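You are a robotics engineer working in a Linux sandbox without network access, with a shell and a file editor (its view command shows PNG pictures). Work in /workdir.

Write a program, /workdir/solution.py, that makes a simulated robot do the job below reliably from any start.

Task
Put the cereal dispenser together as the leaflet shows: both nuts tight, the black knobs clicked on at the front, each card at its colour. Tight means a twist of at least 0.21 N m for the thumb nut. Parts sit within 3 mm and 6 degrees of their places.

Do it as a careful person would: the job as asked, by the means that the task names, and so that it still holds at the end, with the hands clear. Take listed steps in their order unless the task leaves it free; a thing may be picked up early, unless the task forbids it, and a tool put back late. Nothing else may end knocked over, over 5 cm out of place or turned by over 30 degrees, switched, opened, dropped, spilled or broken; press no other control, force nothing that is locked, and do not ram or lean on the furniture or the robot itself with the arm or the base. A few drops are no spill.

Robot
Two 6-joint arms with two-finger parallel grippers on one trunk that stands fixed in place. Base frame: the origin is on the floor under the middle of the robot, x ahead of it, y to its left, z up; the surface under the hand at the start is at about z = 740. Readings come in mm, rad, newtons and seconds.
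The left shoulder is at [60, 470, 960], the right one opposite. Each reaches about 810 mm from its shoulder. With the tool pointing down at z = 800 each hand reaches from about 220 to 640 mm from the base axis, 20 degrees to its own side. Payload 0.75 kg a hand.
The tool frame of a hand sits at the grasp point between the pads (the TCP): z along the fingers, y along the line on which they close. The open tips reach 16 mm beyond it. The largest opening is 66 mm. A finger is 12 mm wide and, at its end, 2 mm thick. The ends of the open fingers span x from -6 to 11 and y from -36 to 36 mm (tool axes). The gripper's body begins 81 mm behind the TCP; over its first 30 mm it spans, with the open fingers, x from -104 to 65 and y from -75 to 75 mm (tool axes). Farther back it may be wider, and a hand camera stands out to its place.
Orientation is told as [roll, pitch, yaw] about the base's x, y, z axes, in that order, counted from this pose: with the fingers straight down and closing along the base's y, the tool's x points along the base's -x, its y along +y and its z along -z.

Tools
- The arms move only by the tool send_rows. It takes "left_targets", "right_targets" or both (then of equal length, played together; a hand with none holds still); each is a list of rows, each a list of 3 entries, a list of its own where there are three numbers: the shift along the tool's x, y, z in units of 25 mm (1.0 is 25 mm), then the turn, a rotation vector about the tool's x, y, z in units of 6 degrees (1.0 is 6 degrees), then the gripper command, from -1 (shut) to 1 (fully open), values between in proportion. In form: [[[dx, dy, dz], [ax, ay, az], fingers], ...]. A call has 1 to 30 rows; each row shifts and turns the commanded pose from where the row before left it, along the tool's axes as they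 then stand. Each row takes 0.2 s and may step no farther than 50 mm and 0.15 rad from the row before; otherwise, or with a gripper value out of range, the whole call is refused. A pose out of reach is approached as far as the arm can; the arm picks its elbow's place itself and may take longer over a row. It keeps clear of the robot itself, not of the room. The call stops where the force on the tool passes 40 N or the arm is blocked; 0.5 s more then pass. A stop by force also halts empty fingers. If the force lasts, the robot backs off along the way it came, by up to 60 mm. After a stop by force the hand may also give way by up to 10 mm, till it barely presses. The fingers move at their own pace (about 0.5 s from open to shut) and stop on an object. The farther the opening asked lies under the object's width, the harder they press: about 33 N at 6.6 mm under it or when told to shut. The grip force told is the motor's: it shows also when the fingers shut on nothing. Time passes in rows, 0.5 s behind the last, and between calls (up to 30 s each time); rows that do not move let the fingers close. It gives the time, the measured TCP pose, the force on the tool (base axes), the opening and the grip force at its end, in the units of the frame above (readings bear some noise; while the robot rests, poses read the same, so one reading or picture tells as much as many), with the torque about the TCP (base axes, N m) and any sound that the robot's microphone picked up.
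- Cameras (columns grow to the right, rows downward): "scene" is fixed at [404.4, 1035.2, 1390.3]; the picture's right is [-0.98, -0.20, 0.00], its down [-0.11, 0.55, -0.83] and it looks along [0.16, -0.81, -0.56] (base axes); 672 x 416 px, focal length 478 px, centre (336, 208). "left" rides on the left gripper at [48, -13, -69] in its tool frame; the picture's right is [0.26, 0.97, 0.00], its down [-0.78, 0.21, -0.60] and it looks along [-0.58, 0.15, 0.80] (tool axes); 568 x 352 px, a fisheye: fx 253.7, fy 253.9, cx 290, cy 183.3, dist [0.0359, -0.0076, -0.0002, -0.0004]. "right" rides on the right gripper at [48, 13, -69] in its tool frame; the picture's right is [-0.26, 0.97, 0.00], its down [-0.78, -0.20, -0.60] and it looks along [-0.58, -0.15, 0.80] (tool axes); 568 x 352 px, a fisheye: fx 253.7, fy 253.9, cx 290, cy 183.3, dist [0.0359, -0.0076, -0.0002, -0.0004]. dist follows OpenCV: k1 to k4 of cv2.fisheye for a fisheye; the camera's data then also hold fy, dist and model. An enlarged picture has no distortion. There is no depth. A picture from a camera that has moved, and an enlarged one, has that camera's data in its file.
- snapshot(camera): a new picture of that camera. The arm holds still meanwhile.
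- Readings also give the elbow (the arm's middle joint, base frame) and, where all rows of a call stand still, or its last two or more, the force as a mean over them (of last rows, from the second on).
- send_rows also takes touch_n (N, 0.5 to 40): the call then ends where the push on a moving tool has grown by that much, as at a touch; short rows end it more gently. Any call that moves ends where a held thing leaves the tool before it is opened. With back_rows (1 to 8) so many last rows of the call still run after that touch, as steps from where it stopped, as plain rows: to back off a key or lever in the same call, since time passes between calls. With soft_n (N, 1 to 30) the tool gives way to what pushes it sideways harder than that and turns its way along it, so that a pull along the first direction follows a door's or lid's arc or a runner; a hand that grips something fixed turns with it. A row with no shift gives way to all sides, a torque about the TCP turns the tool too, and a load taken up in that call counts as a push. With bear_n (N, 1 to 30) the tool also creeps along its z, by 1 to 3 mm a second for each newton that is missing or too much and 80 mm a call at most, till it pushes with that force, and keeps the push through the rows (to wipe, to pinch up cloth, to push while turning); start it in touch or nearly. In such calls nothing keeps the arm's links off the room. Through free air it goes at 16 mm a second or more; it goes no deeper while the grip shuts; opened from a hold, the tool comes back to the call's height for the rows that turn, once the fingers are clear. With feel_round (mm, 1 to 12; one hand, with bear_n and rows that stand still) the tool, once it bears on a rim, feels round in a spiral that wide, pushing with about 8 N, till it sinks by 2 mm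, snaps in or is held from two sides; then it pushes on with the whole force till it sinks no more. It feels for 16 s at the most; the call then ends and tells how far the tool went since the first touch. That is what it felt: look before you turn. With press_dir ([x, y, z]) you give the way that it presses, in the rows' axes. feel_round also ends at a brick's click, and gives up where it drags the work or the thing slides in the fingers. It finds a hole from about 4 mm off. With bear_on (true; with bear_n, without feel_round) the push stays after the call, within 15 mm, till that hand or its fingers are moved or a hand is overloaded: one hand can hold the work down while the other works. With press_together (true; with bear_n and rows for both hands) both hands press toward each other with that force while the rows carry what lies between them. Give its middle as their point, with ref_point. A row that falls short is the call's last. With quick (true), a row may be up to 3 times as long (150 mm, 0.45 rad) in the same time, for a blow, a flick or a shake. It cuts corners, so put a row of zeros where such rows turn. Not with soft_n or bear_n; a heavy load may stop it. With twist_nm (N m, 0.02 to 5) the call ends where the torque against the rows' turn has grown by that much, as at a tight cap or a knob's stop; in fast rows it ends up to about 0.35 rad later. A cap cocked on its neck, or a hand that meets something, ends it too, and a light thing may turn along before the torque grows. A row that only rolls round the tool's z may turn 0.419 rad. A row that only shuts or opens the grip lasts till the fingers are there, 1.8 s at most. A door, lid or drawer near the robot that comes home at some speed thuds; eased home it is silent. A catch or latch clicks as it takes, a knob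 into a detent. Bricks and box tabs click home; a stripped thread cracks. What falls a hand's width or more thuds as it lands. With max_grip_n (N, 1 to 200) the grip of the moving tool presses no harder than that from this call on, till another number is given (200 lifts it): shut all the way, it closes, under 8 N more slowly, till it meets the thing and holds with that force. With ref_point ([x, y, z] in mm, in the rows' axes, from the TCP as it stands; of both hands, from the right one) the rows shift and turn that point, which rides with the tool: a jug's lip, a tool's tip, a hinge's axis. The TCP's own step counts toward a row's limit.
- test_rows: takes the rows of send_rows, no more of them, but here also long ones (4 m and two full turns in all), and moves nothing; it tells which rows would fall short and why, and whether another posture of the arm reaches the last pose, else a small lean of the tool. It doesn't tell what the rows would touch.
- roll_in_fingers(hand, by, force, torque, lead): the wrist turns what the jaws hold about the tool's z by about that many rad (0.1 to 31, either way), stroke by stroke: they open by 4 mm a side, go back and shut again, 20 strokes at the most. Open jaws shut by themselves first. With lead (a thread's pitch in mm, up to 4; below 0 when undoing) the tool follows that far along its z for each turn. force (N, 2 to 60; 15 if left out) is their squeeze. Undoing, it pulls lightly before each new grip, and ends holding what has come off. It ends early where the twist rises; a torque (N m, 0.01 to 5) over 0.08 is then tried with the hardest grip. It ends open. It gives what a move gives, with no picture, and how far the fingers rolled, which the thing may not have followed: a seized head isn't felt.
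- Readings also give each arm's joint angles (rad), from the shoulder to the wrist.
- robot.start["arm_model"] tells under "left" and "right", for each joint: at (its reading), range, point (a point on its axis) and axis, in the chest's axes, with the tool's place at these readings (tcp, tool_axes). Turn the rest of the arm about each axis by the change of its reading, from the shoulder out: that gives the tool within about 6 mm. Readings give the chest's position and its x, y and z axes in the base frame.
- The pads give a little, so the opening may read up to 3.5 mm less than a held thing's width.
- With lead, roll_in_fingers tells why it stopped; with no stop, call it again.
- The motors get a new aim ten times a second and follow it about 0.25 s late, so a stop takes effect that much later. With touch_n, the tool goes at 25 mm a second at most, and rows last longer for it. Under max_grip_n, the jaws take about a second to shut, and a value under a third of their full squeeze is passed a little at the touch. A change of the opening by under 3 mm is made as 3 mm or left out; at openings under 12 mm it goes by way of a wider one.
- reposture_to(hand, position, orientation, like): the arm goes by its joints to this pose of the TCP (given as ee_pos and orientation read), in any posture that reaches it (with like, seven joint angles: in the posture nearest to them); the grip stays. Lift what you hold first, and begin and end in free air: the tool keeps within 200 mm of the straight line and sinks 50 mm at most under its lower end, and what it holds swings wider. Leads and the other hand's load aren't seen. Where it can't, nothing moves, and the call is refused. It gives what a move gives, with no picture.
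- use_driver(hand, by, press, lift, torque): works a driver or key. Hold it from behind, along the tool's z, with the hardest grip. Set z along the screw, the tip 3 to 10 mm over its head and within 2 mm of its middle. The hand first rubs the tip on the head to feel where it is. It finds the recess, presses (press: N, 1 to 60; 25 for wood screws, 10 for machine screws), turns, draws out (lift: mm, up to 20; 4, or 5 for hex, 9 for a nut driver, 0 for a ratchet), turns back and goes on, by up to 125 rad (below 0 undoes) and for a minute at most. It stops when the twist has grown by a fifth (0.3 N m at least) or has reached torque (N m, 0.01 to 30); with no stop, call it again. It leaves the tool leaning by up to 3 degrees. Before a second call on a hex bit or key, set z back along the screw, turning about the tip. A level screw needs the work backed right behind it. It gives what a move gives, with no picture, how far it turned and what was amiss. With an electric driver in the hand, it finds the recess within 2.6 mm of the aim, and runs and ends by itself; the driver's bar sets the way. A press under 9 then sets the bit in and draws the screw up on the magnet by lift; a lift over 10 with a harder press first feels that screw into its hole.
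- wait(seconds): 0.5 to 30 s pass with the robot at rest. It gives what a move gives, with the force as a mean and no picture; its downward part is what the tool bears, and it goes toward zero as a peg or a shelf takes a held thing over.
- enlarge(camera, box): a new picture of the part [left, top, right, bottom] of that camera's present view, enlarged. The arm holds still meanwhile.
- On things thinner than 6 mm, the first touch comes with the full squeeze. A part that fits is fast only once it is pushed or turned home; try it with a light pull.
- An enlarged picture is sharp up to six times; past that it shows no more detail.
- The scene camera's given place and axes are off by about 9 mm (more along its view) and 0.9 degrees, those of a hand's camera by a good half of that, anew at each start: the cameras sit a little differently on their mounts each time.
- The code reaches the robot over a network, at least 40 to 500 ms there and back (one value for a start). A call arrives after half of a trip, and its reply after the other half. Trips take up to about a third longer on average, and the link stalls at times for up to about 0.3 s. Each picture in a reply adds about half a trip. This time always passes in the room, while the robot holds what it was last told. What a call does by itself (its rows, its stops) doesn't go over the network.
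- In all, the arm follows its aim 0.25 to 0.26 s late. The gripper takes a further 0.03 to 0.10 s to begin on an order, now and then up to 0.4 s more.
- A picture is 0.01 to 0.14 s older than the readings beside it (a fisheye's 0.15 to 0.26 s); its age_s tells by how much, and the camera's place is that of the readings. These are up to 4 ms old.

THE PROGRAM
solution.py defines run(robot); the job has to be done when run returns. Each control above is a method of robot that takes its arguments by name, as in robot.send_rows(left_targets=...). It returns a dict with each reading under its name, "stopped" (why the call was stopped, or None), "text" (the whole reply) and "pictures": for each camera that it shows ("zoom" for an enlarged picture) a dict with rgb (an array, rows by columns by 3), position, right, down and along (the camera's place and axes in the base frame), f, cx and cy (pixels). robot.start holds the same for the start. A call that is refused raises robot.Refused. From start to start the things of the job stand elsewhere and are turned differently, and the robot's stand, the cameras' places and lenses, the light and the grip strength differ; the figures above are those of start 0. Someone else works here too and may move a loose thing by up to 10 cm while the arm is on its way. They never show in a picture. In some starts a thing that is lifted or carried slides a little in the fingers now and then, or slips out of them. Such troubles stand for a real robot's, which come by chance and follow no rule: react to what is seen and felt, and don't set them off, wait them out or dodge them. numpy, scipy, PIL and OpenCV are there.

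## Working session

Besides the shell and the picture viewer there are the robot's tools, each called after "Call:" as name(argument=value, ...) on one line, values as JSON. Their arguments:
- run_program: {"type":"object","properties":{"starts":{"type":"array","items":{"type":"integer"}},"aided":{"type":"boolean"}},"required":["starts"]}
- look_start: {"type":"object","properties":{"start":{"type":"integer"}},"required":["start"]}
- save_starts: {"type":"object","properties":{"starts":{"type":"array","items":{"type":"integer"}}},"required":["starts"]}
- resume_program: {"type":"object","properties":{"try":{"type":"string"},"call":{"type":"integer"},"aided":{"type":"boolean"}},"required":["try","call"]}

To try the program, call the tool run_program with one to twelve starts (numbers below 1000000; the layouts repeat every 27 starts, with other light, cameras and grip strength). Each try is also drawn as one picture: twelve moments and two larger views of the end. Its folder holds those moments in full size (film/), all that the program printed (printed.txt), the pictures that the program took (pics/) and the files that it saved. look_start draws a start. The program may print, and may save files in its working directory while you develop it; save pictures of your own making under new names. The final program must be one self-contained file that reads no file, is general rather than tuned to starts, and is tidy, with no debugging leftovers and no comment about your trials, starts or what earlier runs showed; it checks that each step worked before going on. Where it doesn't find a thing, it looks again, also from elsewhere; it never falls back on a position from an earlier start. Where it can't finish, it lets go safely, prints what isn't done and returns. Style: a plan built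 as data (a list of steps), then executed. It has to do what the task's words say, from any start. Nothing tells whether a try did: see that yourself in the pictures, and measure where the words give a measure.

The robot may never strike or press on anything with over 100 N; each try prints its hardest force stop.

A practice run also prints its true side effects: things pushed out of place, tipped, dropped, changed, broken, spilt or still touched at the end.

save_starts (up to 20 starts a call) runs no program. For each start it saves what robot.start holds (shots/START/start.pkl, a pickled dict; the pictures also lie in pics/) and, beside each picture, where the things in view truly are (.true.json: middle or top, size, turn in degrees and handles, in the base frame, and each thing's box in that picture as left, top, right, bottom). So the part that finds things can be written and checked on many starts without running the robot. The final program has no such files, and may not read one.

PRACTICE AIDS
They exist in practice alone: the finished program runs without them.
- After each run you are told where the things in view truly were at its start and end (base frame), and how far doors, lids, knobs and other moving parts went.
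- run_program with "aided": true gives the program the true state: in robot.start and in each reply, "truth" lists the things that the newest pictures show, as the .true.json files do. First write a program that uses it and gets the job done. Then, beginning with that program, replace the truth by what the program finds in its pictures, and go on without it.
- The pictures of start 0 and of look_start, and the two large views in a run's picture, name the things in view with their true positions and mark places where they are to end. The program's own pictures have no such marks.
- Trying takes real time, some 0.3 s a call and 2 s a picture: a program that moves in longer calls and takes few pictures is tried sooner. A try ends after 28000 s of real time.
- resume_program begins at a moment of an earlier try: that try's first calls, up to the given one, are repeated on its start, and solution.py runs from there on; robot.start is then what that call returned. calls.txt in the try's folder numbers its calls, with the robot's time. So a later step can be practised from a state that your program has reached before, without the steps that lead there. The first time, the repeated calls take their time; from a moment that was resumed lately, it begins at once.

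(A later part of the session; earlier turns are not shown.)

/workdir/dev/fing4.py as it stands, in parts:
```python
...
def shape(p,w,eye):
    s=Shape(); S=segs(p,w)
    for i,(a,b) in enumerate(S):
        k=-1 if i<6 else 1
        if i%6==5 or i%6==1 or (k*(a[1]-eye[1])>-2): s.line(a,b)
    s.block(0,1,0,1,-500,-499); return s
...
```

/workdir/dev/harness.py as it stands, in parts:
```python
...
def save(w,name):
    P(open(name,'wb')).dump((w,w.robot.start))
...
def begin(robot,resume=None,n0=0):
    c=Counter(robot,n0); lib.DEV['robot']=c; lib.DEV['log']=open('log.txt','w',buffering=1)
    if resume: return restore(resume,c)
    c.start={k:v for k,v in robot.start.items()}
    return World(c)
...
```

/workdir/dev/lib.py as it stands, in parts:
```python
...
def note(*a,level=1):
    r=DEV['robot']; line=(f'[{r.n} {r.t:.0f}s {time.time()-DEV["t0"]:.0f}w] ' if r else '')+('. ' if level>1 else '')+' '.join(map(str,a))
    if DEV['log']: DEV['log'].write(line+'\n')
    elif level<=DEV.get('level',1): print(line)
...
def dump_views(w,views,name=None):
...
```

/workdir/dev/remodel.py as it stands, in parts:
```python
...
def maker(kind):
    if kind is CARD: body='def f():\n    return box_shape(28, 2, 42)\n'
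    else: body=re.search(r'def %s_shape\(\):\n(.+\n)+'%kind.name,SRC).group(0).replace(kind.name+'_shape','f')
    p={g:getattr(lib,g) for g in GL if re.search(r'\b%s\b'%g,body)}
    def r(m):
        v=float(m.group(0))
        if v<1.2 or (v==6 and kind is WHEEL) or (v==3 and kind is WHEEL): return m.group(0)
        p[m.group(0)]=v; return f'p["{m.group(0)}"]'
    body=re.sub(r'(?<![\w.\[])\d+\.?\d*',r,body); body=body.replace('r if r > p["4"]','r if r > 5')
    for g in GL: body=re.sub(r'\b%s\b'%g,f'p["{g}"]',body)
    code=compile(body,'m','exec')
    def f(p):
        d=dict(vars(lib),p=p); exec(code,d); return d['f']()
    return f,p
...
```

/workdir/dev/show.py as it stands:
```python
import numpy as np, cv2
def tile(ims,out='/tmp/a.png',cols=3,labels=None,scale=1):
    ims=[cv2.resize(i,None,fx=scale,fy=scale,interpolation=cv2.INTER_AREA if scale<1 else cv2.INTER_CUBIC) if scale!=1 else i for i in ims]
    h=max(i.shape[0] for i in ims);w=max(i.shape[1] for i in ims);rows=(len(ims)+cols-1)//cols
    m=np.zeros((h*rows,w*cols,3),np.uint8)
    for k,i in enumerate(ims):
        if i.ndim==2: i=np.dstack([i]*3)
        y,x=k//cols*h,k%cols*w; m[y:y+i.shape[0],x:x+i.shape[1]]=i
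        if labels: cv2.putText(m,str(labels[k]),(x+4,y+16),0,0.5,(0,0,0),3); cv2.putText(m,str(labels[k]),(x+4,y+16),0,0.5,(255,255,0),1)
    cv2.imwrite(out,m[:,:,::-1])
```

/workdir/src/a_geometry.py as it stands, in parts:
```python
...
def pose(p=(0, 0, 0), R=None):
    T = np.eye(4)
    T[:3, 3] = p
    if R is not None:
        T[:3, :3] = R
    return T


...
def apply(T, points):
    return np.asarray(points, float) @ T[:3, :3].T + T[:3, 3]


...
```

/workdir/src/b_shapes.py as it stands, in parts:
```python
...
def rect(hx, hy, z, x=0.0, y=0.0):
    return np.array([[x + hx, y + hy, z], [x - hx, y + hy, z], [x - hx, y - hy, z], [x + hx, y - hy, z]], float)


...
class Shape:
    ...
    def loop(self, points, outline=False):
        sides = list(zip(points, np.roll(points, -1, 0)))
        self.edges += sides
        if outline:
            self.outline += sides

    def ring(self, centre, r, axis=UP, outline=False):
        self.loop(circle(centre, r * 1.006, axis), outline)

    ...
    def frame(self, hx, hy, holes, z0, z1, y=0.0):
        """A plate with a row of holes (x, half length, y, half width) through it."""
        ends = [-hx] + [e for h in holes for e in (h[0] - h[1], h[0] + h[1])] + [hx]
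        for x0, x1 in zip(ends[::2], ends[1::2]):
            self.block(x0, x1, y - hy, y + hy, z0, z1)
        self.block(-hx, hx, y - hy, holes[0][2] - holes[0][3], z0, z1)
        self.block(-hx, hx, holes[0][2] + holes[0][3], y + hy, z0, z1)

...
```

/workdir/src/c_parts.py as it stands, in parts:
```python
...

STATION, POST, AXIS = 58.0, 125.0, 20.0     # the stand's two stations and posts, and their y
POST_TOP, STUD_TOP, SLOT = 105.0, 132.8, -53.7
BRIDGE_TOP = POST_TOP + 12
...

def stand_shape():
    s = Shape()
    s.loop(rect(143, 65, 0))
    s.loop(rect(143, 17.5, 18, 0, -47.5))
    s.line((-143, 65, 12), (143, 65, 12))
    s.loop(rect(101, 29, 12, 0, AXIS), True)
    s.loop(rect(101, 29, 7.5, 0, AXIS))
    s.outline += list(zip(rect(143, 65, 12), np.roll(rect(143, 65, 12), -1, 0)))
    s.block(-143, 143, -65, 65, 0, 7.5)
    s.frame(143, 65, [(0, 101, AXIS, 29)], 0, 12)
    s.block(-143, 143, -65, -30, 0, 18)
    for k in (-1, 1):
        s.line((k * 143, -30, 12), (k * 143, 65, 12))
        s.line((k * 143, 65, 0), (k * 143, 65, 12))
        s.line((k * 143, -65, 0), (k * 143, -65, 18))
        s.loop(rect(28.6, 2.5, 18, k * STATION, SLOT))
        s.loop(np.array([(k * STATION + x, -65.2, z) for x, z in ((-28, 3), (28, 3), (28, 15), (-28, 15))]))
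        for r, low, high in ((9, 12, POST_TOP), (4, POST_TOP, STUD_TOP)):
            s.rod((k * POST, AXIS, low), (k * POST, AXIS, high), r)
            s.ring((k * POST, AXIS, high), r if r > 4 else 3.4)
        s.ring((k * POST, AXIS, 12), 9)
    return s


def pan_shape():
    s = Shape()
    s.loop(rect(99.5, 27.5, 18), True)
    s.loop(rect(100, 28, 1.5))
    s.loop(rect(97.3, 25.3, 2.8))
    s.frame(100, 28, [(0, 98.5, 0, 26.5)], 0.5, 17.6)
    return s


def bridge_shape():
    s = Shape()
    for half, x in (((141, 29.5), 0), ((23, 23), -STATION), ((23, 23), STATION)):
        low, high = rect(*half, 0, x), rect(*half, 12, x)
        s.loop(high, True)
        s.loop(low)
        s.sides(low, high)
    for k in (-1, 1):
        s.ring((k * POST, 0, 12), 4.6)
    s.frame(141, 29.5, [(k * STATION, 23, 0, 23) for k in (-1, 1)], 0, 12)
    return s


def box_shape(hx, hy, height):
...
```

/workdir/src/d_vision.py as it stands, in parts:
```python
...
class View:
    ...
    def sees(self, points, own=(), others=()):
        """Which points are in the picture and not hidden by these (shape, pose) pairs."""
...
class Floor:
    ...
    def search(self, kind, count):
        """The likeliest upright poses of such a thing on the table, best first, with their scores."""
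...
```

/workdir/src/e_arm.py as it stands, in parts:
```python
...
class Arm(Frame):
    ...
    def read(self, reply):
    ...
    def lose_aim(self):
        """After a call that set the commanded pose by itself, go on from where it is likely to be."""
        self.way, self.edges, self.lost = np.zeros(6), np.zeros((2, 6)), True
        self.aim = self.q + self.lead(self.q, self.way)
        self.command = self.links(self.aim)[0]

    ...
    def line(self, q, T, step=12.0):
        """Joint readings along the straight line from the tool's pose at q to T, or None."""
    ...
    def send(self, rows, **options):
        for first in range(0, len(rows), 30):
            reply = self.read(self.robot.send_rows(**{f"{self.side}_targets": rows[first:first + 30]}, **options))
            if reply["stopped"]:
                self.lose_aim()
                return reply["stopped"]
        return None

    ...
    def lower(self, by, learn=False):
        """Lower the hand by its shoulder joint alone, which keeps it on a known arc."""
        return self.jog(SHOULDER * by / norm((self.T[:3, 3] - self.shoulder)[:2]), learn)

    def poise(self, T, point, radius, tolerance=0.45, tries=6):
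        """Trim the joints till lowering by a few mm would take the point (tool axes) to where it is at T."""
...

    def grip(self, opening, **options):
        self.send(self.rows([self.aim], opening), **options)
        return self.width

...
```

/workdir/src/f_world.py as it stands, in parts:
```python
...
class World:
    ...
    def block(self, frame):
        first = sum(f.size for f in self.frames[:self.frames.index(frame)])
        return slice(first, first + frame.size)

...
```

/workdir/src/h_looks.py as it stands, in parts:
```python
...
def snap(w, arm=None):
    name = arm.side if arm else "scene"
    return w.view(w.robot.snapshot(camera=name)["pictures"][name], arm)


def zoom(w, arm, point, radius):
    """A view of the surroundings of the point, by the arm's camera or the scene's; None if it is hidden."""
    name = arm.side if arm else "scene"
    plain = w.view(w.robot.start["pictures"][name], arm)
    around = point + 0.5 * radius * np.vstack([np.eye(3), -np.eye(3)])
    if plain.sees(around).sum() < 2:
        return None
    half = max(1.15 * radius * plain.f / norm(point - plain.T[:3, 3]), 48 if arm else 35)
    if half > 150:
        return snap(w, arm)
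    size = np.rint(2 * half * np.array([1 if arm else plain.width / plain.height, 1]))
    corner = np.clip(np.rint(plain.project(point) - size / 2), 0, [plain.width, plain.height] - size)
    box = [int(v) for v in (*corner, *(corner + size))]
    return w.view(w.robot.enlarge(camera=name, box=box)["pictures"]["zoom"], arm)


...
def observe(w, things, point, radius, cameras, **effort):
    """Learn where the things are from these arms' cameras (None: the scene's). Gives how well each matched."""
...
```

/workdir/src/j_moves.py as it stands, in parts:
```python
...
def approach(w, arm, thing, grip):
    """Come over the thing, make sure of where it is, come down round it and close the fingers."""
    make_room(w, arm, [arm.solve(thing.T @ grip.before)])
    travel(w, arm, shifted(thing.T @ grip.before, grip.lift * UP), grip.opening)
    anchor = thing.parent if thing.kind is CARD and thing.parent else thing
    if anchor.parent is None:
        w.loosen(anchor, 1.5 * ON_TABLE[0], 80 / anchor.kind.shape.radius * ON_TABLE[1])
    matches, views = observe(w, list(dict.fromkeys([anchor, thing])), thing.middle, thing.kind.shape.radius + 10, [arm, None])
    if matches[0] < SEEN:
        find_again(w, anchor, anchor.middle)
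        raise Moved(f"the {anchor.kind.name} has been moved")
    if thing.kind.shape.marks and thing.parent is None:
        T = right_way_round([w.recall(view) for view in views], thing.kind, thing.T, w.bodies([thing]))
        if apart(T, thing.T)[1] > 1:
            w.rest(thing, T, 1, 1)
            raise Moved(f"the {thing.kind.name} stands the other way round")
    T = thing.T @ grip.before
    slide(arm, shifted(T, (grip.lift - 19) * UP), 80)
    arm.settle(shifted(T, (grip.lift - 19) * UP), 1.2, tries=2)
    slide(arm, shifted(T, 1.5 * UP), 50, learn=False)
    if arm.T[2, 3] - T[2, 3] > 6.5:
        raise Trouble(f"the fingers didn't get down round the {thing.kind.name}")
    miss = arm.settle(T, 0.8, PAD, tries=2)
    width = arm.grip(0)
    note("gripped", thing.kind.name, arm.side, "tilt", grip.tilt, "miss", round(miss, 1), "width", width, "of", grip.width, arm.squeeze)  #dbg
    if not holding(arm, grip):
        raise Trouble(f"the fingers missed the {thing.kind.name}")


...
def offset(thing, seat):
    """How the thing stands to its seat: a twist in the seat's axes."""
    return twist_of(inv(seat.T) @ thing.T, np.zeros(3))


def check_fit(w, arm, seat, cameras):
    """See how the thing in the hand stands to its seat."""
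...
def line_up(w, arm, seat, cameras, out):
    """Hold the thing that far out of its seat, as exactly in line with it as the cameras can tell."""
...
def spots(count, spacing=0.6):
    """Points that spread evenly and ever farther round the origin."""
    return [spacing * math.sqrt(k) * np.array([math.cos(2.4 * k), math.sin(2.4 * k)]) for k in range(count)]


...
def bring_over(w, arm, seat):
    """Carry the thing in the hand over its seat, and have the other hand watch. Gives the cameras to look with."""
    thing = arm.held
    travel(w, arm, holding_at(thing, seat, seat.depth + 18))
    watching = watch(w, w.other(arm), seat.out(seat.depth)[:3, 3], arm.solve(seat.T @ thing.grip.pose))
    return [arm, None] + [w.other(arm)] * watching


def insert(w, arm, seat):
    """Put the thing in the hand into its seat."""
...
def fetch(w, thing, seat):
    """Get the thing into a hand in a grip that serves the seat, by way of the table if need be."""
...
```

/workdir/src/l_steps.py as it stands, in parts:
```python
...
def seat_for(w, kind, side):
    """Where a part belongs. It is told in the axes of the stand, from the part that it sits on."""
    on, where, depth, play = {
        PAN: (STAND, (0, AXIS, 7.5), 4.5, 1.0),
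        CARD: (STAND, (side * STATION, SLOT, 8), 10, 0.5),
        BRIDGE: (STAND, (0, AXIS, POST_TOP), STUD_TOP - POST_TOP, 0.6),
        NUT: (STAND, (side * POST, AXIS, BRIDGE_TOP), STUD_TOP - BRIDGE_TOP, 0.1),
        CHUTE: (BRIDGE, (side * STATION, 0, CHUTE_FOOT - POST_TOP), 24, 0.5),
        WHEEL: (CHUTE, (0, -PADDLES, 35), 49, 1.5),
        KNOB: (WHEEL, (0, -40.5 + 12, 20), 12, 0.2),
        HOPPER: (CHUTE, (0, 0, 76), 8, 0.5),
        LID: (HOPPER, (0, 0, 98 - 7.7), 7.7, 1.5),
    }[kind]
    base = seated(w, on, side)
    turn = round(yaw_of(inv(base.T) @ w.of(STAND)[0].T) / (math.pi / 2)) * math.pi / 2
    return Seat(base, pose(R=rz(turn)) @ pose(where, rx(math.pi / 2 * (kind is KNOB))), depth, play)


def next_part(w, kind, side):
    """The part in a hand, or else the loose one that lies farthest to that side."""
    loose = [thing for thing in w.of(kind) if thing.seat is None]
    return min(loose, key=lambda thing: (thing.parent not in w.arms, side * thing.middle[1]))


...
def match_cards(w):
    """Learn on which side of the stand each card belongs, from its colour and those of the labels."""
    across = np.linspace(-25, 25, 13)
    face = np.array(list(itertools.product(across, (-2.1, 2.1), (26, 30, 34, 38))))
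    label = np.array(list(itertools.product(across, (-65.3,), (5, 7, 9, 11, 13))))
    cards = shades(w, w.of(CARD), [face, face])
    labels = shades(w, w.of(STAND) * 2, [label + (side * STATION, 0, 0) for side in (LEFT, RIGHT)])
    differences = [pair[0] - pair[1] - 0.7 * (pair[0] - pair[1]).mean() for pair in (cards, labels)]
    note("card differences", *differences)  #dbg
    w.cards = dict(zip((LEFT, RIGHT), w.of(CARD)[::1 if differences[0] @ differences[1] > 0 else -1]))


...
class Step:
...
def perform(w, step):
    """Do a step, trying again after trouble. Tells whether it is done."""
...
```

View /tmp/b.png

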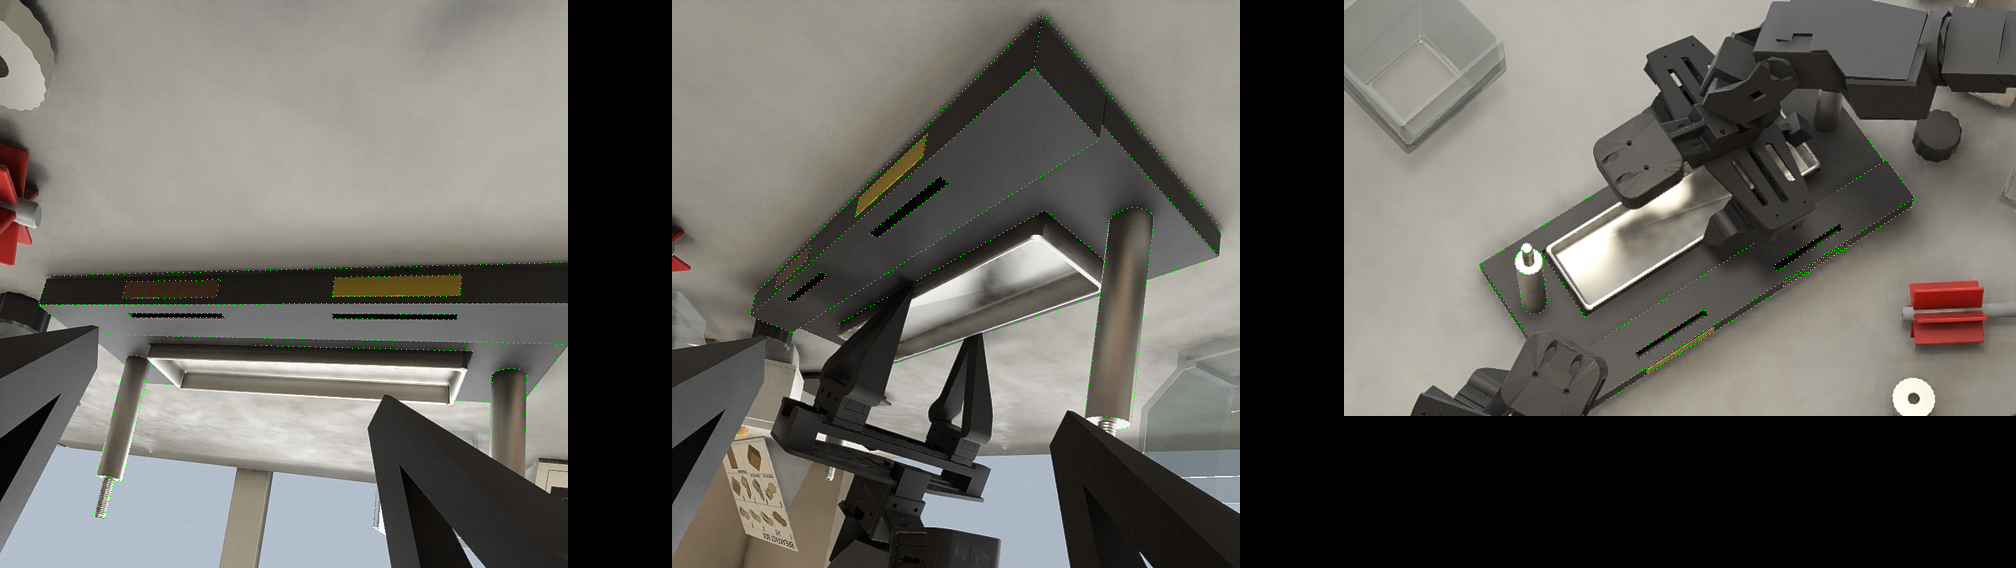

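```bash
cd /workdir; cat > dev/ed.py <<'E'
def sub(f,a,b,n=1):
    f='/workdir/src/'+[x for x in __import__('os').listdir('/workdir/src') if x.startswith(f+'_')][0] if len(f)==1 else f
    s=open(f).read(); assert a in s,(f,a); open(f,'w').write(s.replace(a,b) if n==0 else s.replace(a,b,n))
def between(f,a,b,new):
    f='/workdir/src/'+[x for x in __import__('os').listdir('/workdir/src') if x.startswith(f+'_')][0] if len(f)==1 else f
    s=open(f).read(); i=s.index(a); j=s.index(b,i) if b else len(s); open(f,'w').write(s[:i]+new+s[j:])
E
cd dev; python3 - <<'E'
from ed import *
between('c','def stand_shape','def pan_shape','''def stand_shape():
    s = Shape()
    s.loop(rect(143, 64.9, 0))
    s.loop(rect(143, 17.3, 19.8, 0, -47.6))
    s.line((-143, 64.9, 13.8), (143, 64.9, 13.8))
    s.loop(rect(101.4, 29.2, 13.8, 0, AXIS), True)
    s.loop(rect(101.4, 29.2, 6.6, 0, AXIS))
    s.outline += list(zip(rect(143, 65, 13), np.roll(rect(143, 65, 13), -1, 0)))
    s.block(-143, 143, -64.9, 64.9, 0, 6.6)
    s.frame(143, 64.9, [(0, 101.4, AXIS, 29.2)], 0, 13.8)
    s.block(-143, 143, -64.9, -30.3, 0, 19.8)
    for k in (-1, 1):
        s.line((k * 143, -30.3, 13.8), (k * 143, 64.9, 13.8))
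        s.line((k * 143, 64.9, 0), (k * 143, 64.9, 13.8))
        s.line((k * 143, -64.9, 0), (k * 143, -64.9, 19.8))
        s.loop(rect(28.6, 2.3, 19.8, k * STATION, SLOT))
        s.loop(np.array([(k * STATION + x * 28.2, -65.3, z) for x, z in ((-1, 5.4), (1, 5.4), (1, 16.3), (-1, 16.3))]))
        for r, low, high, top in ((8.9, 13.8, POST_TOP, 8.9), (3.7, POST_TOP, STUD_TOP, 3.0)):
            s.rod((k * POST, AXIS, low), (k * POST, AXIS, high), r)
            s.ring((k * POST, AXIS, high), top)
        s.ring((k * POST, AXIS, 13.8), 8.9)
    return s


''')
sub('c','58.0, 125.0, 20.0','58.0, 125.2, 20.0')
sub('c','132.8, -53.7','132.8, -54.0')
sub('c','low, high = rect(*half, 0, x), rect(*half, 12, x)','low, high = rect(*half, 0.3, x), rect(*half, 11.7, x)')
sub('c','s.ring((k * POST, 0, 12), 4.6)','s.ring((k * POST, 0, 11.7), 4.3)')
sub('c','23, 0, 23) for k in (-1, 1)], 0, 12)','23, 0, 23) for k in (-1, 1)], 0.3, 11.7)')
sub('c','''    s.loop(rect(99.5, 27.5, 18), True)
    s.loop(rect(100, 28, 1.5))
    s.loop(rect(97.3, 25.3, 2.8))
    s.frame(100, 28, [(0, 98.5, 0, 26.5)], 0.5, 17.6)''','''    s.loop(rect(99.5, 27.6, 17.7), True)
    s.loop(rect(99.7, 28, 1.8))
    s.loop(rect(97.2, 24.8, 3.3))
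    s.frame(99.8, 28, [(0, 98.5, 0, 26.5)], 0.5, 17.4)''')
sub('c','box_shape(28, 2, 42)','box_shape(27.9, 1.85, 42)')
sub('l','(0, AXIS, 7.5), 4.5, 1.0','(0, AXIS, 6.8), 7, 1.0')
sub('l','SLOT, 8), 10, 0.5','SLOT, 8), 12, 0.5')
sub('l','(5, 7, 9, 11, 13)','(7.5, 9, 11, 13, 14.5)')
sub('h','''    if plain.sees(around).sum() < 2:
        return None
''','''    if plain.sees(around).sum() < 2:
        return snap(w, arm) if arm else None
''')
sub('j','''    matches, views = observe(w, list(dict.fromkeys([anchor, thing])), thing.middle, thing.kind.shape.radius + 10, [arm, None])''',
'''    point = apply(thing.T, (apply(grip.pose, PAD)[0] / 2, 0, 10)) if thing.kind is STAND else thing.middle
    matches, views = observe(w, list(dict.fromkeys([anchor, thing])), point, thing.kind.shape.radius + 10, [arm, None])''')
E
cd ..; ls runs/020_start3/state* runs/020_start7/state*
cat > solution.py <<'E'
import sys
sys.path.insert(0,'/workdir/dev')
from harness import *
import lib
F=np.array([1,1,1,57,57,57])
def run(robot):
    w=begin(robot,glob.glob('/workdir/runs/020_start3/state_6_*')[0],396)
    for side in (LEFT,):
        nut=next_part(w,NUT,side)
        arm,seat=fetch(w,nut,seat_for(w,NUT,side))
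        cameras=bring_over(w,arm,seat)
        line_up(w,arm,seat,cameras,seat.depth+5)
        w.seat=seat; save(w,f'state_h_{w.robot.n}.pkl')
        for spot in [(0,0),(1.2,0),(0,1.2),(-1.2,0),(0,-1.2),(3,0),(0,0)]:
            line_up(w,arm,seat,cameras,seat.depth+5)
            poise(arm,seat,np.array(spot))
            for d in (3,5):
                arm.lower(offset(nut,seat)[2]-seat.depth+d); note('lowered',spot,offset(nut,seat)*F,arm.force)
            check_fit(w,arm,seat,cameras)
            note('truth',[(t['name'],t['centre'],t['tilt'],t['foot_top_z']) for t in w.robot.truth if 'nut' in t['name'] or 'stand' in t['name']])
            arm.lower(-10); note('lifted',offset(nut,seat)*F,arm.force)
        line_up(w,arm,seat,cameras,seat.depth+5)
        poise(arm,seat,np.zeros(2))
        for d in (3,5):
            arm.lower(offset(nut,seat)[2]-seat.depth+d); note('lowered',offset(nut,seat)*F,arm.force)
        for k in range(3):
            r=arm.read(w.robot.roll_in_fingers(hand=arm.side,by=6.28,lead=1.25,force=15,torque=0.3)); arm.lose_aim()
            note('rolled',offset(nut,seat)*F,arm.q,arm.width,r['text'])
            views=[zoom(w,a,seat.T[:3,3]+10*UP,35) for a in cameras]; dump_views(w,views,'roll')
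            note('truth',[(t['name'],t['centre'],t['yaw'],t['tilt'],t['foot_top_z']) for t in w.robot.truth if 'nut' in t['name'] or 'stand' in t['name']])
E
```

```text
runs/020_start3/state_0_42.pkl
runs/020_start3/state_1_249.pkl
runs/020_start3/state_2_285.pkl
runs/020_start3/state_3_293.pkl
runs/020_start3/state_4_325.pkl
runs/020_start3/state_5_352.pkl
runs/020_start3/state_6_396.pkl
runs/020_start7/state_0_45.pkl
runs/020_start7/state_1_183.pkl
runs/020_start7/state_2_221.pkl
runs/020_start7/state_3_228.pkl
runs/020_start7/state_4_325.pkl
runs/020_start7/state_5_377.pkl
runs/020_start7/state_6_415.pkl
```

Call:
resume_program(try="020_start3", call=396, aided=true)

```text
start 3: the program crashed; ended at 681 s after 6 calls; force stops 0; side effects: none; picture: runs/021_start3/film.png
truly, at the start (base frame, mm): cereal stand middle [621.0, -138.0, 806.0], turned 176.0 degrees; crumb pan middle [313.0, -86.0, 749.0], turned -84.0 degrees; bridge board middle [410.0, -100.0, 746.0], turned -95.0 degrees; cereal chute middle [336.0, 237.0, 782.0], turned 100.0 degrees; paddle wheel middle [397.0, 130.0, 760.0], turned -118.0 degrees; cereal hopper middle [529.0, 137.0, 789.0], turned -120.0 degrees; hopper lid middle [484.0, 384.0, 756.0], turned -15.0 degrees; cereal chute middle [519.0, -270.0, 782.0], turned 49.0 degrees; paddle wheel middle [384.0, -329.0, 760.0], turned -95.0 degrees; cereal hopper middle [690.0, -310.0, 789.0], turned -73.0 degrees; hopper lid middle [592.0, -519.0, 756.0], turned 136.0 degrees; name card middle [344.0, -462.0, 766.0], turned -64.0 degrees; name card middle [387.0, -441.0, 766.0], turned -64.0 degrees; thumb nut middle [324.0, 53.0, 747.0], turned -95.0 degrees; wheel knob middle [460.0, 241.0, 751.0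], turned -132.0 degrees; thumb nut middle [306.0, -260.0, 747.0], turned 66.0 degrees
truly, at the end (base frame, mm): cereal stand middle [418.0, -5.0, 806.0], turned -91.0 degrees; crumb pan middle [437.0, -6.0, 756.0], turned -91.0 degrees; bridge board middle [438.0, -6.0, 851.0], turned -91.0 degrees; cereal chute middle [336.0, 237.0, 782.0], turned 100.0 degrees; paddle wheel middle [591.0, 474.0, 760.0], turned -104.0 degrees; cereal hopper middle [578.0, 217.0, 789.0], turned -120.0 degrees; hopper lid middle [484.0, 384.0, 756.0], turned -15.0 degrees; cereal chute middle [519.0, -270.0, 782.0], turned 49.0 degrees; paddle wheel middle [384.0, -329.0, 760.0], turned -95.0 degrees; cereal hopper middle [690.0, -310.0, 789.0], turned -73.0 degrees; hopper lid middle [592.0, -519.0, 756.0], turned 136.0 degrees; name card middle [365.0, 53.0, 769.0], turned -91.0 degrees; name card middle [363.0, -63.0, 769.0], turned -91.0 degrees; thumb nut middle [307.0, 105.0, 747.0], turned -93.0 degrees; wheel knob middle [460.0, 241.0, 751.0], turned -132.0 degrees; thumb nut middle [306.0, -260.0, 747.0], turned 66.0 degrees
Traceback (most recent call last):
  File "solution.py", line 10, in run
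    arm,seat=fetch(w,nut,seat_for(w,NUT,side))
             ~~~~~^^^^^^^^^^^^^^^^^^^^^^^^^^^^
  File "/workdir/src/j_moves.py", line 222, in fetch
    take(w, arm, thing, grip)
    ~~~~^^^^^^^^^^^^^^^^^^^^^
  File "/workdir/src/j_moves.py", line 54, in take
    approach(w, arm, thing, grip)
    ~~~~~~~~^^^^^^^^^^^^^^^^^^^^^
  File "/workdir/src/j_moves.py", line 27, in approach
    raise Moved(f"the {anchor.kind.name} has been moved")
lib.Moved: the nut has been moved
```

```bash
cd /workdir; cat >> dev/harness.py <<'E'
F=np.array([1,1,1,57,57,57])
def retry(w,fn):
    out=[]
    assert perform(w,Step('x',lambda w:out.append(fn())))
    return out[0]
def state(robot,run,k):
    start=re.search(r'start(\d+)',os.getcwd()).group(1)
    f=glob.glob(f'/workdir/runs/{run:03d}_start{start}*/state_{k}_*.pkl')[0]
    return begin(robot,f,int(f.rsplit('_',1)[1][:-4]))
def truth(w,*names): note('truth',*[(t['name'],t['centre'],t['yaw'],t['tilt'],t['foot_top_z']) for t in w.robot.truth or [] if any(n in t['name'] for n in names)])
E
sed -i 's/arm,seat=fetch(w,nut,seat_for(w,NUT,side))/arm,seat=retry(w,lambda:fetch(w,nut,seat_for(w,NUT,side)))/' solution.py
```

```text
(no output)
```

Call:
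resume_program(try="020_start3", call=396, aided=true)

```text
start 3: the program ran to its end; ended at 908 s after 129 calls; force stops 0; side effects: cd nut0 is still touched; picture: runs/022_start3/film.png
truly, at the start (base frame, mm): cereal stand middle [621.0, -138.0, 806.0], turned 176.0 degrees; crumb pan middle [313.0, -86.0, 749.0], turned -84.0 degrees; bridge board middle [410.0, -100.0, 746.0], turned -95.0 degrees; cereal chute middle [336.0, 237.0, 782.0], turned 100.0 degrees; paddle wheel middle [397.0, 130.0, 760.0], turned -118.0 degrees; cereal hopper middle [529.0, 137.0, 789.0], turned -120.0 degrees; hopper lid middle [484.0, 384.0, 756.0], turned -15.0 degrees; cereal chute middle [519.0, -270.0, 782.0], turned 49.0 degrees; paddle wheel middle [384.0, -329.0, 760.0], turned -95.0 degrees; cereal hopper middle [690.0, -310.0, 789.0], turned -73.0 degrees; hopper lid middle [592.0, -519.0, 756.0], turned 136.0 degrees; name card middle [344.0, -462.0, 766.0], turned -64.0 degrees; name card middle [387.0, -441.0, 766.0], turned -64.0 degrees; thumb nut middle [324.0, 53.0, 747.0], turned -95.0 degrees; wheel knob middle [460.0, 241.0, 751.0], turned -132.0 degrees; thumb nut middle [306.0, -260.0, 747.0], turned 66.0 degrees
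truly, at the end (base frame, mm): cereal stand middle [418.0, -5.0, 806.0], turned -91.0 degrees; crumb pan middle [437.0, -6.0, 756.0], turned -91.0 degrees; bridge board middle [438.0, -6.0, 851.0], turned -91.0 degrees; cereal chute middle [336.0, 237.0, 782.0], turned 100.0 degrees; paddle wheel middle [591.0, 474.0, 760.0], turned -104.0 degrees; cereal hopper middle [578.0, 217.0, 789.0], turned -120.0 degrees; hopper lid middle [484.0, 384.0, 756.0], turned -15.0 degrees; cereal chute middle [519.0, -270.0, 782.0], turned 49.0 degrees; paddle wheel middle [384.0, -329.0, 760.0], turned -95.0 degrees; cereal hopper middle [690.0, -310.0, 789.0], turned -73.0 degrees; hopper lid middle [592.0, -519.0, 756.0], turned 136.0 degrees; name card middle [365.0, 53.0, 769.0], turned -91.0 degrees; name card middle [363.0, -63.0, 769.0], turned -91.0 degrees; thumb nut middle [440.0, 119.0, 871.0], turned -43.0 degrees; wheel knob middle [460.0, 241.0, 751.0], turned -132.0 degrees; thumb nut middle [306.0, -260.0, 747.0], turned 66.0 degrees
x: the nut has been moved
```

```bash
cd /workdir; W=260 dev/lg 022 | grep -v 'in hand' | cut -c1-260
```

```text
== 022_start3
[396 0s] ways nut 28 (0.6, 'left', 0, ([440., 118.])) None
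[402 680s] found again nut [306. 103.] 0.42
[402 680s] TROUBLE x the nut has been moved
[404 683s] ways nut 45 (0.1, 'left', 0, ([440., 118.])) None
[411 694s] gripped nut left tilt 0 miss 0.5 width 26.1 of 28.4 29.4
[417 705s] check fit nut [2.62 0.78 32.26 0.27 -0.71 1.73]
[420 707s] check fit nut [0.72 0.81 19.94 0.28 0.23 0.91]
[422 707s] check fit nut [0.64 0.84 19.91 0.46 0.38 1.14]
[428 716s] poised [0 0] 0.6 [0.55 -0.32 20.01 0.19 0.27 0.01]
[429 717s] lowered (0, 0) [0.62 -0.81 15.78 0.37 0.33 -0. ] [-10.6 11. 3. ]
[430 718s] lowered (0, 0) [0.31 -0.7 15.42 0.39 0.45 0.04] [-13.9 13.8 4. ]
[432 718s] check fit nut [0.24 -0.31 15.54 0.55 0.55 0.37]
[432 718s] truth [('cereal stand', [418.0, -5.0, 806.0], 0, [740.0, 873.0]), ('thumb nut', [441.0, 119.0, 880.0], 1, [872.0, 888.0]), ('thumb nut', [306.0, -260.0, 747.0], 0, [740.0, 755.0])]
[433 720s] lifted [1.16 -2.16 24.99 -0.58 0.18 0.29] [5.3 -5.2 -5.8]
[435 720s] check fit nut [1.15 -2.25 25.11 -0.63 0.14 0.52]
[441 728s] poised [1.2 0. ] 0.3 [1.35 -0.51 17.89 0.2 0.28 0.12]
[442 729s] lowered (1.2, 0) [1.42 -0.53 16.09 0.36 0.33 0.13] [-5.3 5.1 4.1]
[443 730s] lowered (1.2, 0) [1.58 -0.76 16.04 0.58 0.35 0.1 ] [-12.9 11.5 3.6]
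[445 730s] check fit nut [1.6 -0.8 16.11 0.77 0.34 0.15]
[445 730s] truth [('cereal stand', [418.0, -5.0, 806.0], 0, [740.0, 873.0]), ('thumb nut', [443.0, 120.0, 880.0], 1, [873.0, 888.0]), ('thumb nut', [306.0, -260.0, 747.0], 0, [740.0, 755.0])]
[446 732s] lifted [2.39 -1.91 26.14 -0.15 -0.08 0.23] [2.7 -2.8 -5.8]
[448 732s] check fit nut [2.42 -1.92 26.03 -0.26 -0.17 0.26]
[451 734s] check fit nut [-0.3 -1.79 23.44 -0.35 -0.15 -0.08]
[454 739s] poised [0. 1.2] 0.4 [0.23 0.17 22.92 -0.02 0.1 -0.05]
[455 740s] lowered (0, 1.2) [-0.99 1.16 12.7 1.05 0.5 -0.11] [-12.6 10.8 -1.2]
[456 741s] lowered (0, 1.2) [-1.07 1.2 12.6 1.06 0.51 -0.12] [-5.8 7. 1.5]
[458 741s] check fit nut [-0.75 1.13 12.55 1.2 0.51 0.05]
[458 741s] truth [('cereal stand', [418.0, -5.0, 806.0], 0, [740.0, 873.0]), ('thumb nut', [440.0, 120.0, 877.0], 1, [869.0, 885.0]), ('thumb nut', [306.0, -260.0, 747.0], 0, [740.0, 755.0])]
[459 743s] lifted [0.26 0.1 22.66 0.23 0.15 0.1 ] [2.4 -3.1 -6.6]
[461 743s] check fit nut [0.3 0.3 22.68 0.2 0.14 0.07]
[467 751s] poised [-1.2 0. ] 1.5 [-0.66 -2.58 23.11 -0.42 0.08 -0.16]
[468 752s] lowered (-1.2, 0) [-0.85 -2.26 16.26 0.15 0.17 -0.23] [-10.9 9. 1.3]
[469 753s] lowered (-1.2, 0) [-0.88 -2.15 16.25 0.17 0.18 -0.23] [-8.3 7. 4.6]
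[471 753s] check fit nut [-0.72 -2.78 16.13 -1.07 -0.19 -0.07]
[471 753s] truth [('cereal stand', [418.0, -5.0, 806.0], 0, [740.0, 873.0]), ('thumb nut', [441.0, 117.0, 881.0], 1, [873.0, 888.0]), ('thumb nut', [306.0, -260.0, 747.0], 0, [740.0, 755.0])]
[472 755s] lifted [0.02 -3.84 26.18 -2.16 -0.62 -0.07] [9.3 -8.1 -4. ]
[474 755s] check fit nut [-0.03 -3.27 26.31 -1.06 -0.33 -0.12]
[477 757s] check fit nut [-0.11 1.85 20.47 0.22 -0.01 0.2 ]
[478 759s] poised [0. -1.2] 0.4 [-0.09 -2.08 20.38 -0.74 -0.05 -0.26]
[479 760s] lowered (0, -1.2) [0.05 -1.67 16.19 -0.37 -0.04 -0.3 ] [-5.4 5.4 4.7]
[480 761s] lowered (0, -1.2) [0.05 -1.67 16.19 -0.37 -0.04 -0.3 ] [-7.1 9. 4.4]
[482 761s] check fit nut [0.25 -2.33 16.12 -1.29 -0.56 -0.14]
[482 761s] truth [('cereal stand', [418.0, -5.0, 806.0], 0, [740.0, 873.0]), ('thumb nut', [442.0, 118.0, 881.0], 1, [873.0, 888.0]), ('thumb nut', [306.0, -260.0, 747.0], 0, [740.0, 755.0])]
[483 763s] lifted [1.14 -3.7 25.23 -2.25 -0.94 -0.14] [7.6 -7.4 -3.9]
[485 763s] check fit nut [0.95 -2.88 25.94 -1.34 -0.49 -0.07]
[488 765s] check fit nut [-0.17 -0.78 20.74 -0.06 -0.03 -0.1 ]
[493 772s] poised [3 0] 0.3 [3.49 -0.74 21.54 -0.28 -0.1 0.17]
[494 773s] lowered (3, 0) [2.95 -0.97 16.03 0.07 0.09 0.15] [-7.3 6. 4.5]
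[495 774s] lowered (3, 0) [3.01 -1.06 16.03 0.07 0.04 0.12] [-12.3 11.8 4.7]
[497 774s] check fit nut [3.23 -0.85 16.18 0.18 -0.02 0.21]
[497 774s] truth [('cereal stand', [418.0, -5.0, 806.0], 0, [740.0, 873.0]), ('thumb nut', [444.0, 120.0, 881.0], 1, [873.0, 888.0]), ('thumb nut', [306.0, -260.0, 747.0], 0, [740.0, 755.0])]
[498 776s] lifted [4.28 -1.93 24.12 -0.66 -0.43 0.21] [5.6 -5.6 -5.1]
[500 776s] check fit nut [4. -2.05 24.18 -0.61 -0.41 0.06]
[503 778s] check fit nut [-1.33 -0.18 20.41 0.16 0.13 -0.01]
[507 784s] poised [0 0] 0.2 [0.27 -0.51 19.88 -0.04 -0.11 -0.13]
[508 785s] lowered (0, 0) [-0.49 0.56 12.86 0.67 0.14 -0.16] [-3.1 3.4 2.6]
[509 786s] lowered (0, 0) [-0.17 0.39 12.36 0.65 0.13 -0.14] [0.3 0.8 4.2]
[511 786s] check fit nut [-0.14 0.06 12.46 0.25 0.21 -0.04]
[511 786s] truth [('cereal stand', [418.0, -5.0, 806.0], 0, [740.0, 873.0]), ('thumb nut', [441.0, 120.0, 877.0], 1, [869.0, 884.0]), ('thumb nut', [306.0, -260.0, 747.0], 0, [740.0, 755.0])]
[512 788s] lifted [0.22 -1.3 20.77 -0.71 -0.24 -0.14] [4.1 -5.1 -5.5]
[514 788s] check fit nut [0.13 -0.9 20.87 -0.16 -0.06 -0.11]
[514 788s] poised [0. 0.] 0.3 [0.13 -0.9 20.87 -0.16 -0.06 -0.11]
[515 790s] lowered [-0.28 -0.26 15.75 0.3 0.2 -0.06] [-4.5 3.5 6. ]
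[516 791s] lowered [-0.88 0.7 9.07 1.11 0.48 -0.08] [-10.3 9. -0.4]
[517 831s] CALL roll_in_fingers the arm has no room for the strokes | fingers rolled: 4.049 strokes: 5 stopped: the arm has no room for the strokes
[517 831s] rolled [0.83 -1.02 8.57 1.25 -2.96 -167.79] [0.75 0.64 1.18 -0.04 1.31 -2.86] 28.4 time: 831.4
left_ee_pos: [442.3, 120.3, 888.2]
left_orientation: [-0.033, 0.009, 2.66]
left_ft_force: [-9.1, 8.3, -0.2]
left_torque: [-0.24, -0.32, 0.01]
left_gripper_width: 28.4
left_grasp_force: 14.2
left_joint angles: [0.754, 0.644, 0.0, 1.183, -0.035, 1.314, -2.861]
left_elbow: [225.9, 314.0, 1164.0]
right_ee_pos: [309.3, -41.0, 1009.3]
right_orientation: [-0.115, -0.814, 1.221]
right_ft_force: [-1.8, -5.5, 1.8]
right_torque: [-0.28, 0.2, -0.04]
right_gripper_width: 66.0
right_grasp_force: 0.1
right_joint angles: [1.037, 0.04, 0.0, 1.911, 0.058, 0.372, -0.182]
right_elbow: [97.1, -408.0, 1257.0]
chest position: [0.0, -0.0, 959.8]
chest axes: [[1.0, 0.0, -0.0001], [0.0, 1.0, 0.0], [0.0001, 0.0, 1.0]]
fingers rolled: 4.049
strokes: 5
stopped: the arm has no room for the strokes
[519 831s] truth [('cereal stand', [418.0, -5.0, 806.0], -91.0, 0, [740.0, 873.0]), ('thumb nut', [440.0, 119.0, 872.0], 66.0, 0, [864.0, 879.0]), ('thumb nut', [306.0, -260.0, 747.0], 66.0, 0, [740.0, 755.0])]
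[520 880s] CALL roll_in_fingers the arm has no room for the strokes | fingers rolled: 1.955 strokes: 5 stopped: the arm has no room for the strokes
[520 880s] rolled [1.37 -1.58 8.79 1.45 -3.49 -172.25] [0.75 0.64 1.19 -0.04 1.31 -2.94] 27.4 time: 879.8
left_ee_pos: [442.5, 120.3, 887.2]
left_orientation: [-0.035, 0.009, 2.581]
left_ft_force: [-8.9, 8.7, 0.2]
left_torque: [-0.22, -0.34, 0.0]
left_gripper_width: 27.4
left_grasp_force: 13.8
left_joint angles: [0.754, 0.644, 0.0, 1.187, -0.037, 1.307, -2.939]
left_elbow: [225.9, 314.0, 1164.0]
right_ee_pos: [309.3, -40.9, 1009.3]
right_orientation: [-0.115, -0.814, 1.221]
right_ft_force: [-2.0, -6.0, 1.1]
right_torque: [-0.24, 0.23, -0.01]
right_gripper_width: 66.0
right_grasp_force: 0.0
right_joint angles: [1.037, 0.04, 0.0, 1.911, 0.058, 0.372, -0.182]
right_elbow: [97.1, -408.0, 1257.0]
chest position: [0.0, -0.0, 959.8]
chest axes: [[1.0, 0.0, -0.0001], [0.0, 1.0, 0.0], [0.0001, 0.0, 1.0]]
fingers rolled: 1.955
strokes: 5
stopped: the arm has no room for the strokes
[522 880s] truth [('cereal stand', [418.0, -5.0, 806.0], -91.0, 0, [740.0, 873.0]), ('thumb nut', [440.0, 119.0, 871.0], -42.0, 0, [864.0, 879.0]), ('thumb nut', [306.0, -260.0, 747.0], 66.0, 0, [740.0, 755.0])]
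[523 908s] CALL roll_in_fingers the arm has no room for the strokes | fingers rolled: 0.052 strokes: 3 stopped: the arm has no room for the strokes
[523 908s] rolled [1.13 -1.29 9.72 2.22 -2.97 -159.33] [0.76 0.64 1.18 -0.05 1.31 -2.71] 26.4 time: 907.7
left_ee_pos: [442.2, 120.1, 888.2]
left_orientation: [-0.04, 0.019, 2.808]
left_ft_force: [2.9, -3.6, 0.4]
left_torque: [0.03, 0.09, 0.07]
left_gripper_width: 26.4
left_grasp_force: 14.0
left_joint angles: [0.759, 0.644, 0.0, 1.185, -0.047, 1.312, -2.705]
left_elbow: [225.1, 313.0, 1163.9]
right_ee_pos: [309.3, -40.9, 1009.4]
right_orientation: [-0.115, -0.814, 1.221]
right_ft_force: [-1.9, -5.9, 1.7]
right_torque: [-0.24, 0.2, 0.05]
right_gripper_width: 66.0
right_grasp_force: 0.1
right_joint angles: [1.037, 0.04, 0.0, 1.911, 0.058, 0.372, -0.182]
right_elbow: [97.1, -408.0, 1257.0]
chest position: [-0.1, -0.0, 959.8]
chest axes: [[1.0, 0.0, 0.0], [0.0, 1.0, 0.0], [0.0, 0.0, 1.0]]
fingers rolled: 0.052
strokes: 3
stopped: the arm has no room for the strokes
[525 908s] truth [('cereal stand', [418.0, -5.0, 806.0], -91.0, 0, [740.0, 873.0]), ('thumb nut', [440.0, 119.0, 871.0], -43.0, 0, [864.0, 879.0]), ('thumb nut', [306.0, -260.0, 747.0], 66.0, 0, [740.0, 755.0])]
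```

```bash
cd /workdir; ls runs/022_start3/ | grep -E 'roll|state|v04(11|13|17|58)'; python3 - <<'E'
import cv2,numpy as np,glob
ims=[cv2.imread(f) for f in sorted(glob.glob('/workdir/runs/022_start3/*roll.jpg'))[:1]+['/workdir/runs/022_start3/v0458_stand.jpg']]
cv2.imwrite('/tmp/a.png',np.vstack(ims))
E
```

```text
state_h_420.pkl
v0413_nut.jpg
v0417_stand.jpg
v0458_stand.jpg
v0519_roll.jpg
v0522_roll.jpg
v0525_roll.jpg
```

View /tmp/a.png

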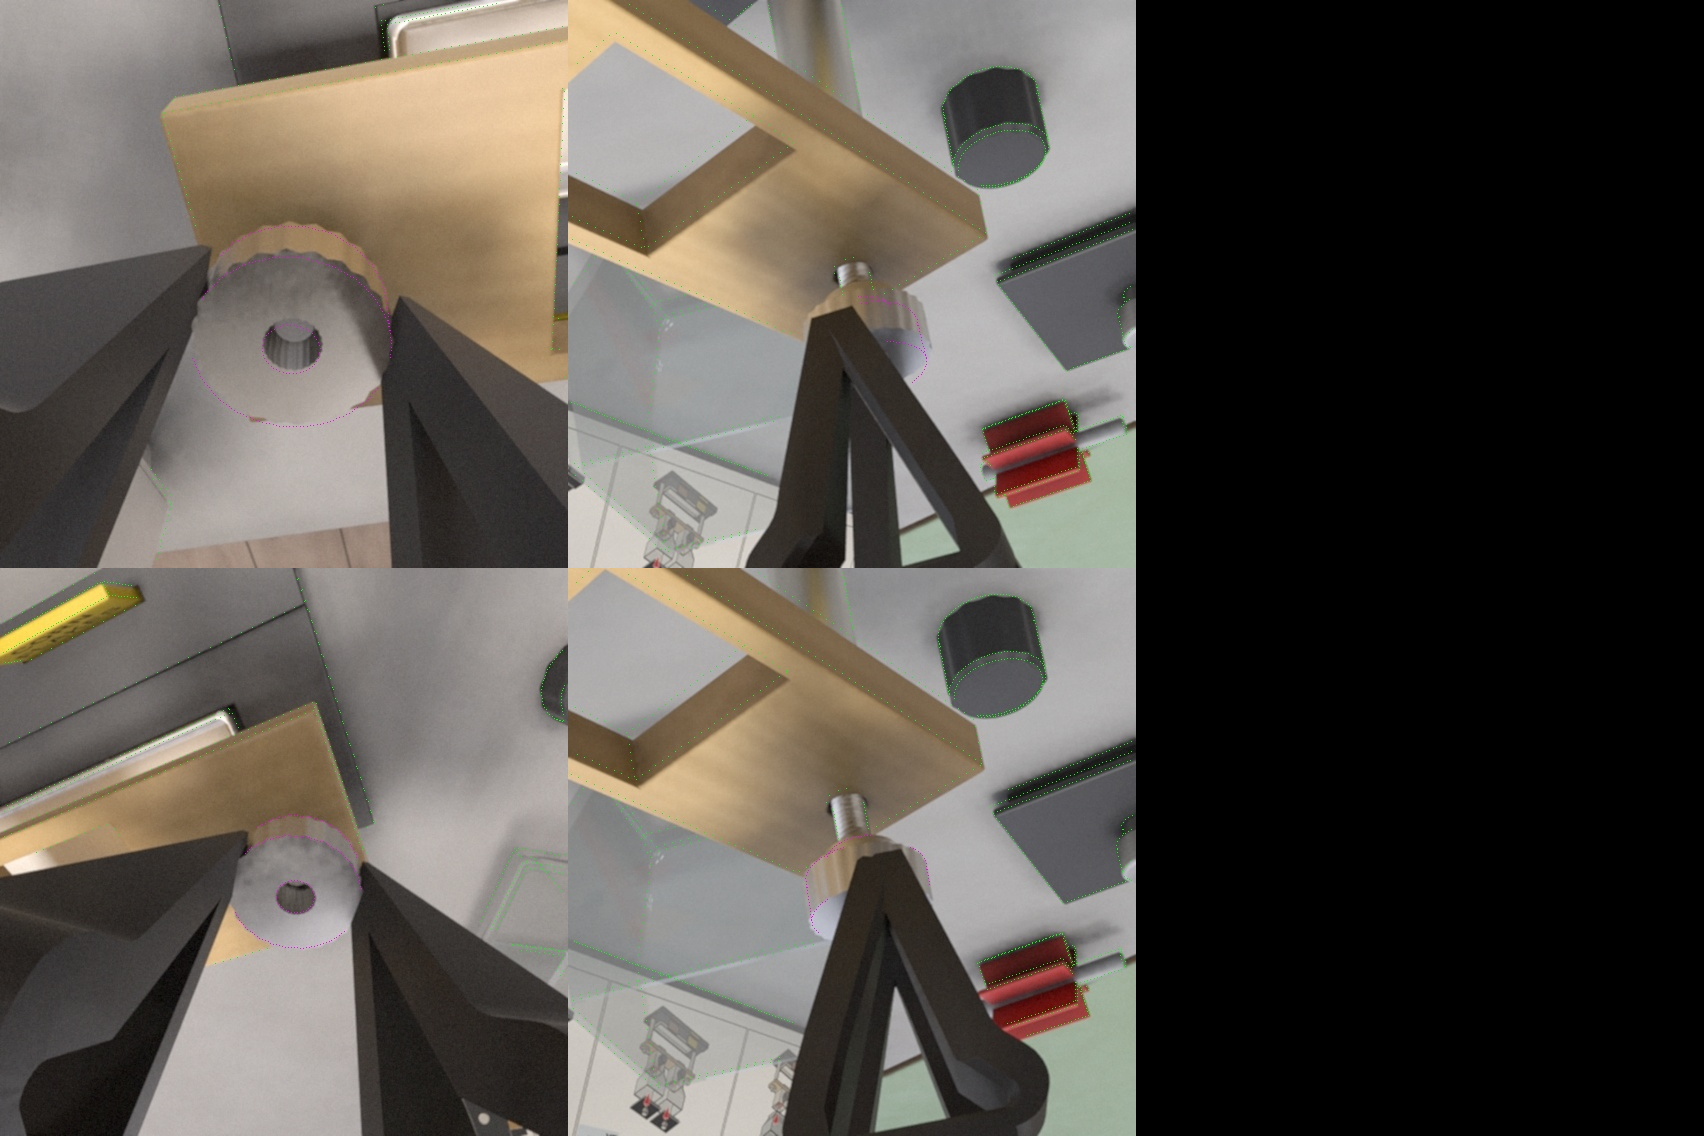

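```bash
cd /workdir/dev; python3 - <<'E'
from ed import *
sub('e','''    def grip(self, opening, **options):''','''    def roll(self, by, step, **options):
        """Turn the tool about its own z, in rows of at most this step."""
        count = math.ceil(abs(by) / step + 1e-6)
        self.command, self.aim = self.command @ pose(R=rz(by)), self.aim + [0, 0, 0, 0, 0, self.sign * by]
        return self.send([[[0, 0, 0], [0, 0, by / count / (6 * DEG)], self.opening / 33 - 1]] * count, **options)

    def grip(self, opening, **options):''')
E
cd ..; cat > solution.py <<'E'
import sys
sys.path.insert(0,'/workdir/dev')
from harness import *
import lib
def run(robot):
    w=state(robot,22,'h'); arm=w.left; nut=arm.held; seat=w.seat; cameras=[arm,None,w.right]
    def show(k): note(k,offset(nut,seat)*F,'q6',round(arm.q[5],3),'lag',(1000*(arm.aim-arm.q)).round(),'w',arm.width,arm.force,arm.reply['left_torque'])
    for k,spot in enumerate(spots(18)):
        if k%3==0: line_up(w,arm,seat,cameras,seat.depth+5)
        poise(arm,seat,spot)
        for _ in range(2):
            arm.lower(offset(nut,seat)[2]-seat.depth+6); show('lowered')
            if offset(nut,seat)[2]<seat.depth-3.5: break
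        else:
            arm.lower(-8); continue
        break
    for _ in range(3):
        arm.lower(3); show('deeper')
    check_fit(w,arm,seat,cameras); truth(w,'nut')
    save(w,f'state_n_{w.robot.n}.pkl')
    for stroke in range(12):
        arm.grip(42); show('open')
        arm.jog(np.zeros(6),False)
        arm.roll(-2.8-arm.sign*arm.aim[5],0.41); show('back')
        arm.grip(0); show('shut')
        arm.lower(1.5); show('pressed')
        stopped=arm.roll(5.6,0.25,twist_nm=0.15); show('rolled')
        views=[zoom(w,w.right,seat.T[:3,3]+10*UP,35)]; dump_views(w,views,'roll'); truth(w,'nut','stand')
        if stopped: break
    save(w,f'state_t_{w.robot.n}.pkl')
    for k in range(14):
        arm.roll(0.02,0.1); show('tighten')
        if abs(arm.reply['left_torque'][2])>0.4: break
    arm.grip(42); show('open'); note(arm.reply['text'])
    arm.lower(-40)
E
```

```text
(no output)
```

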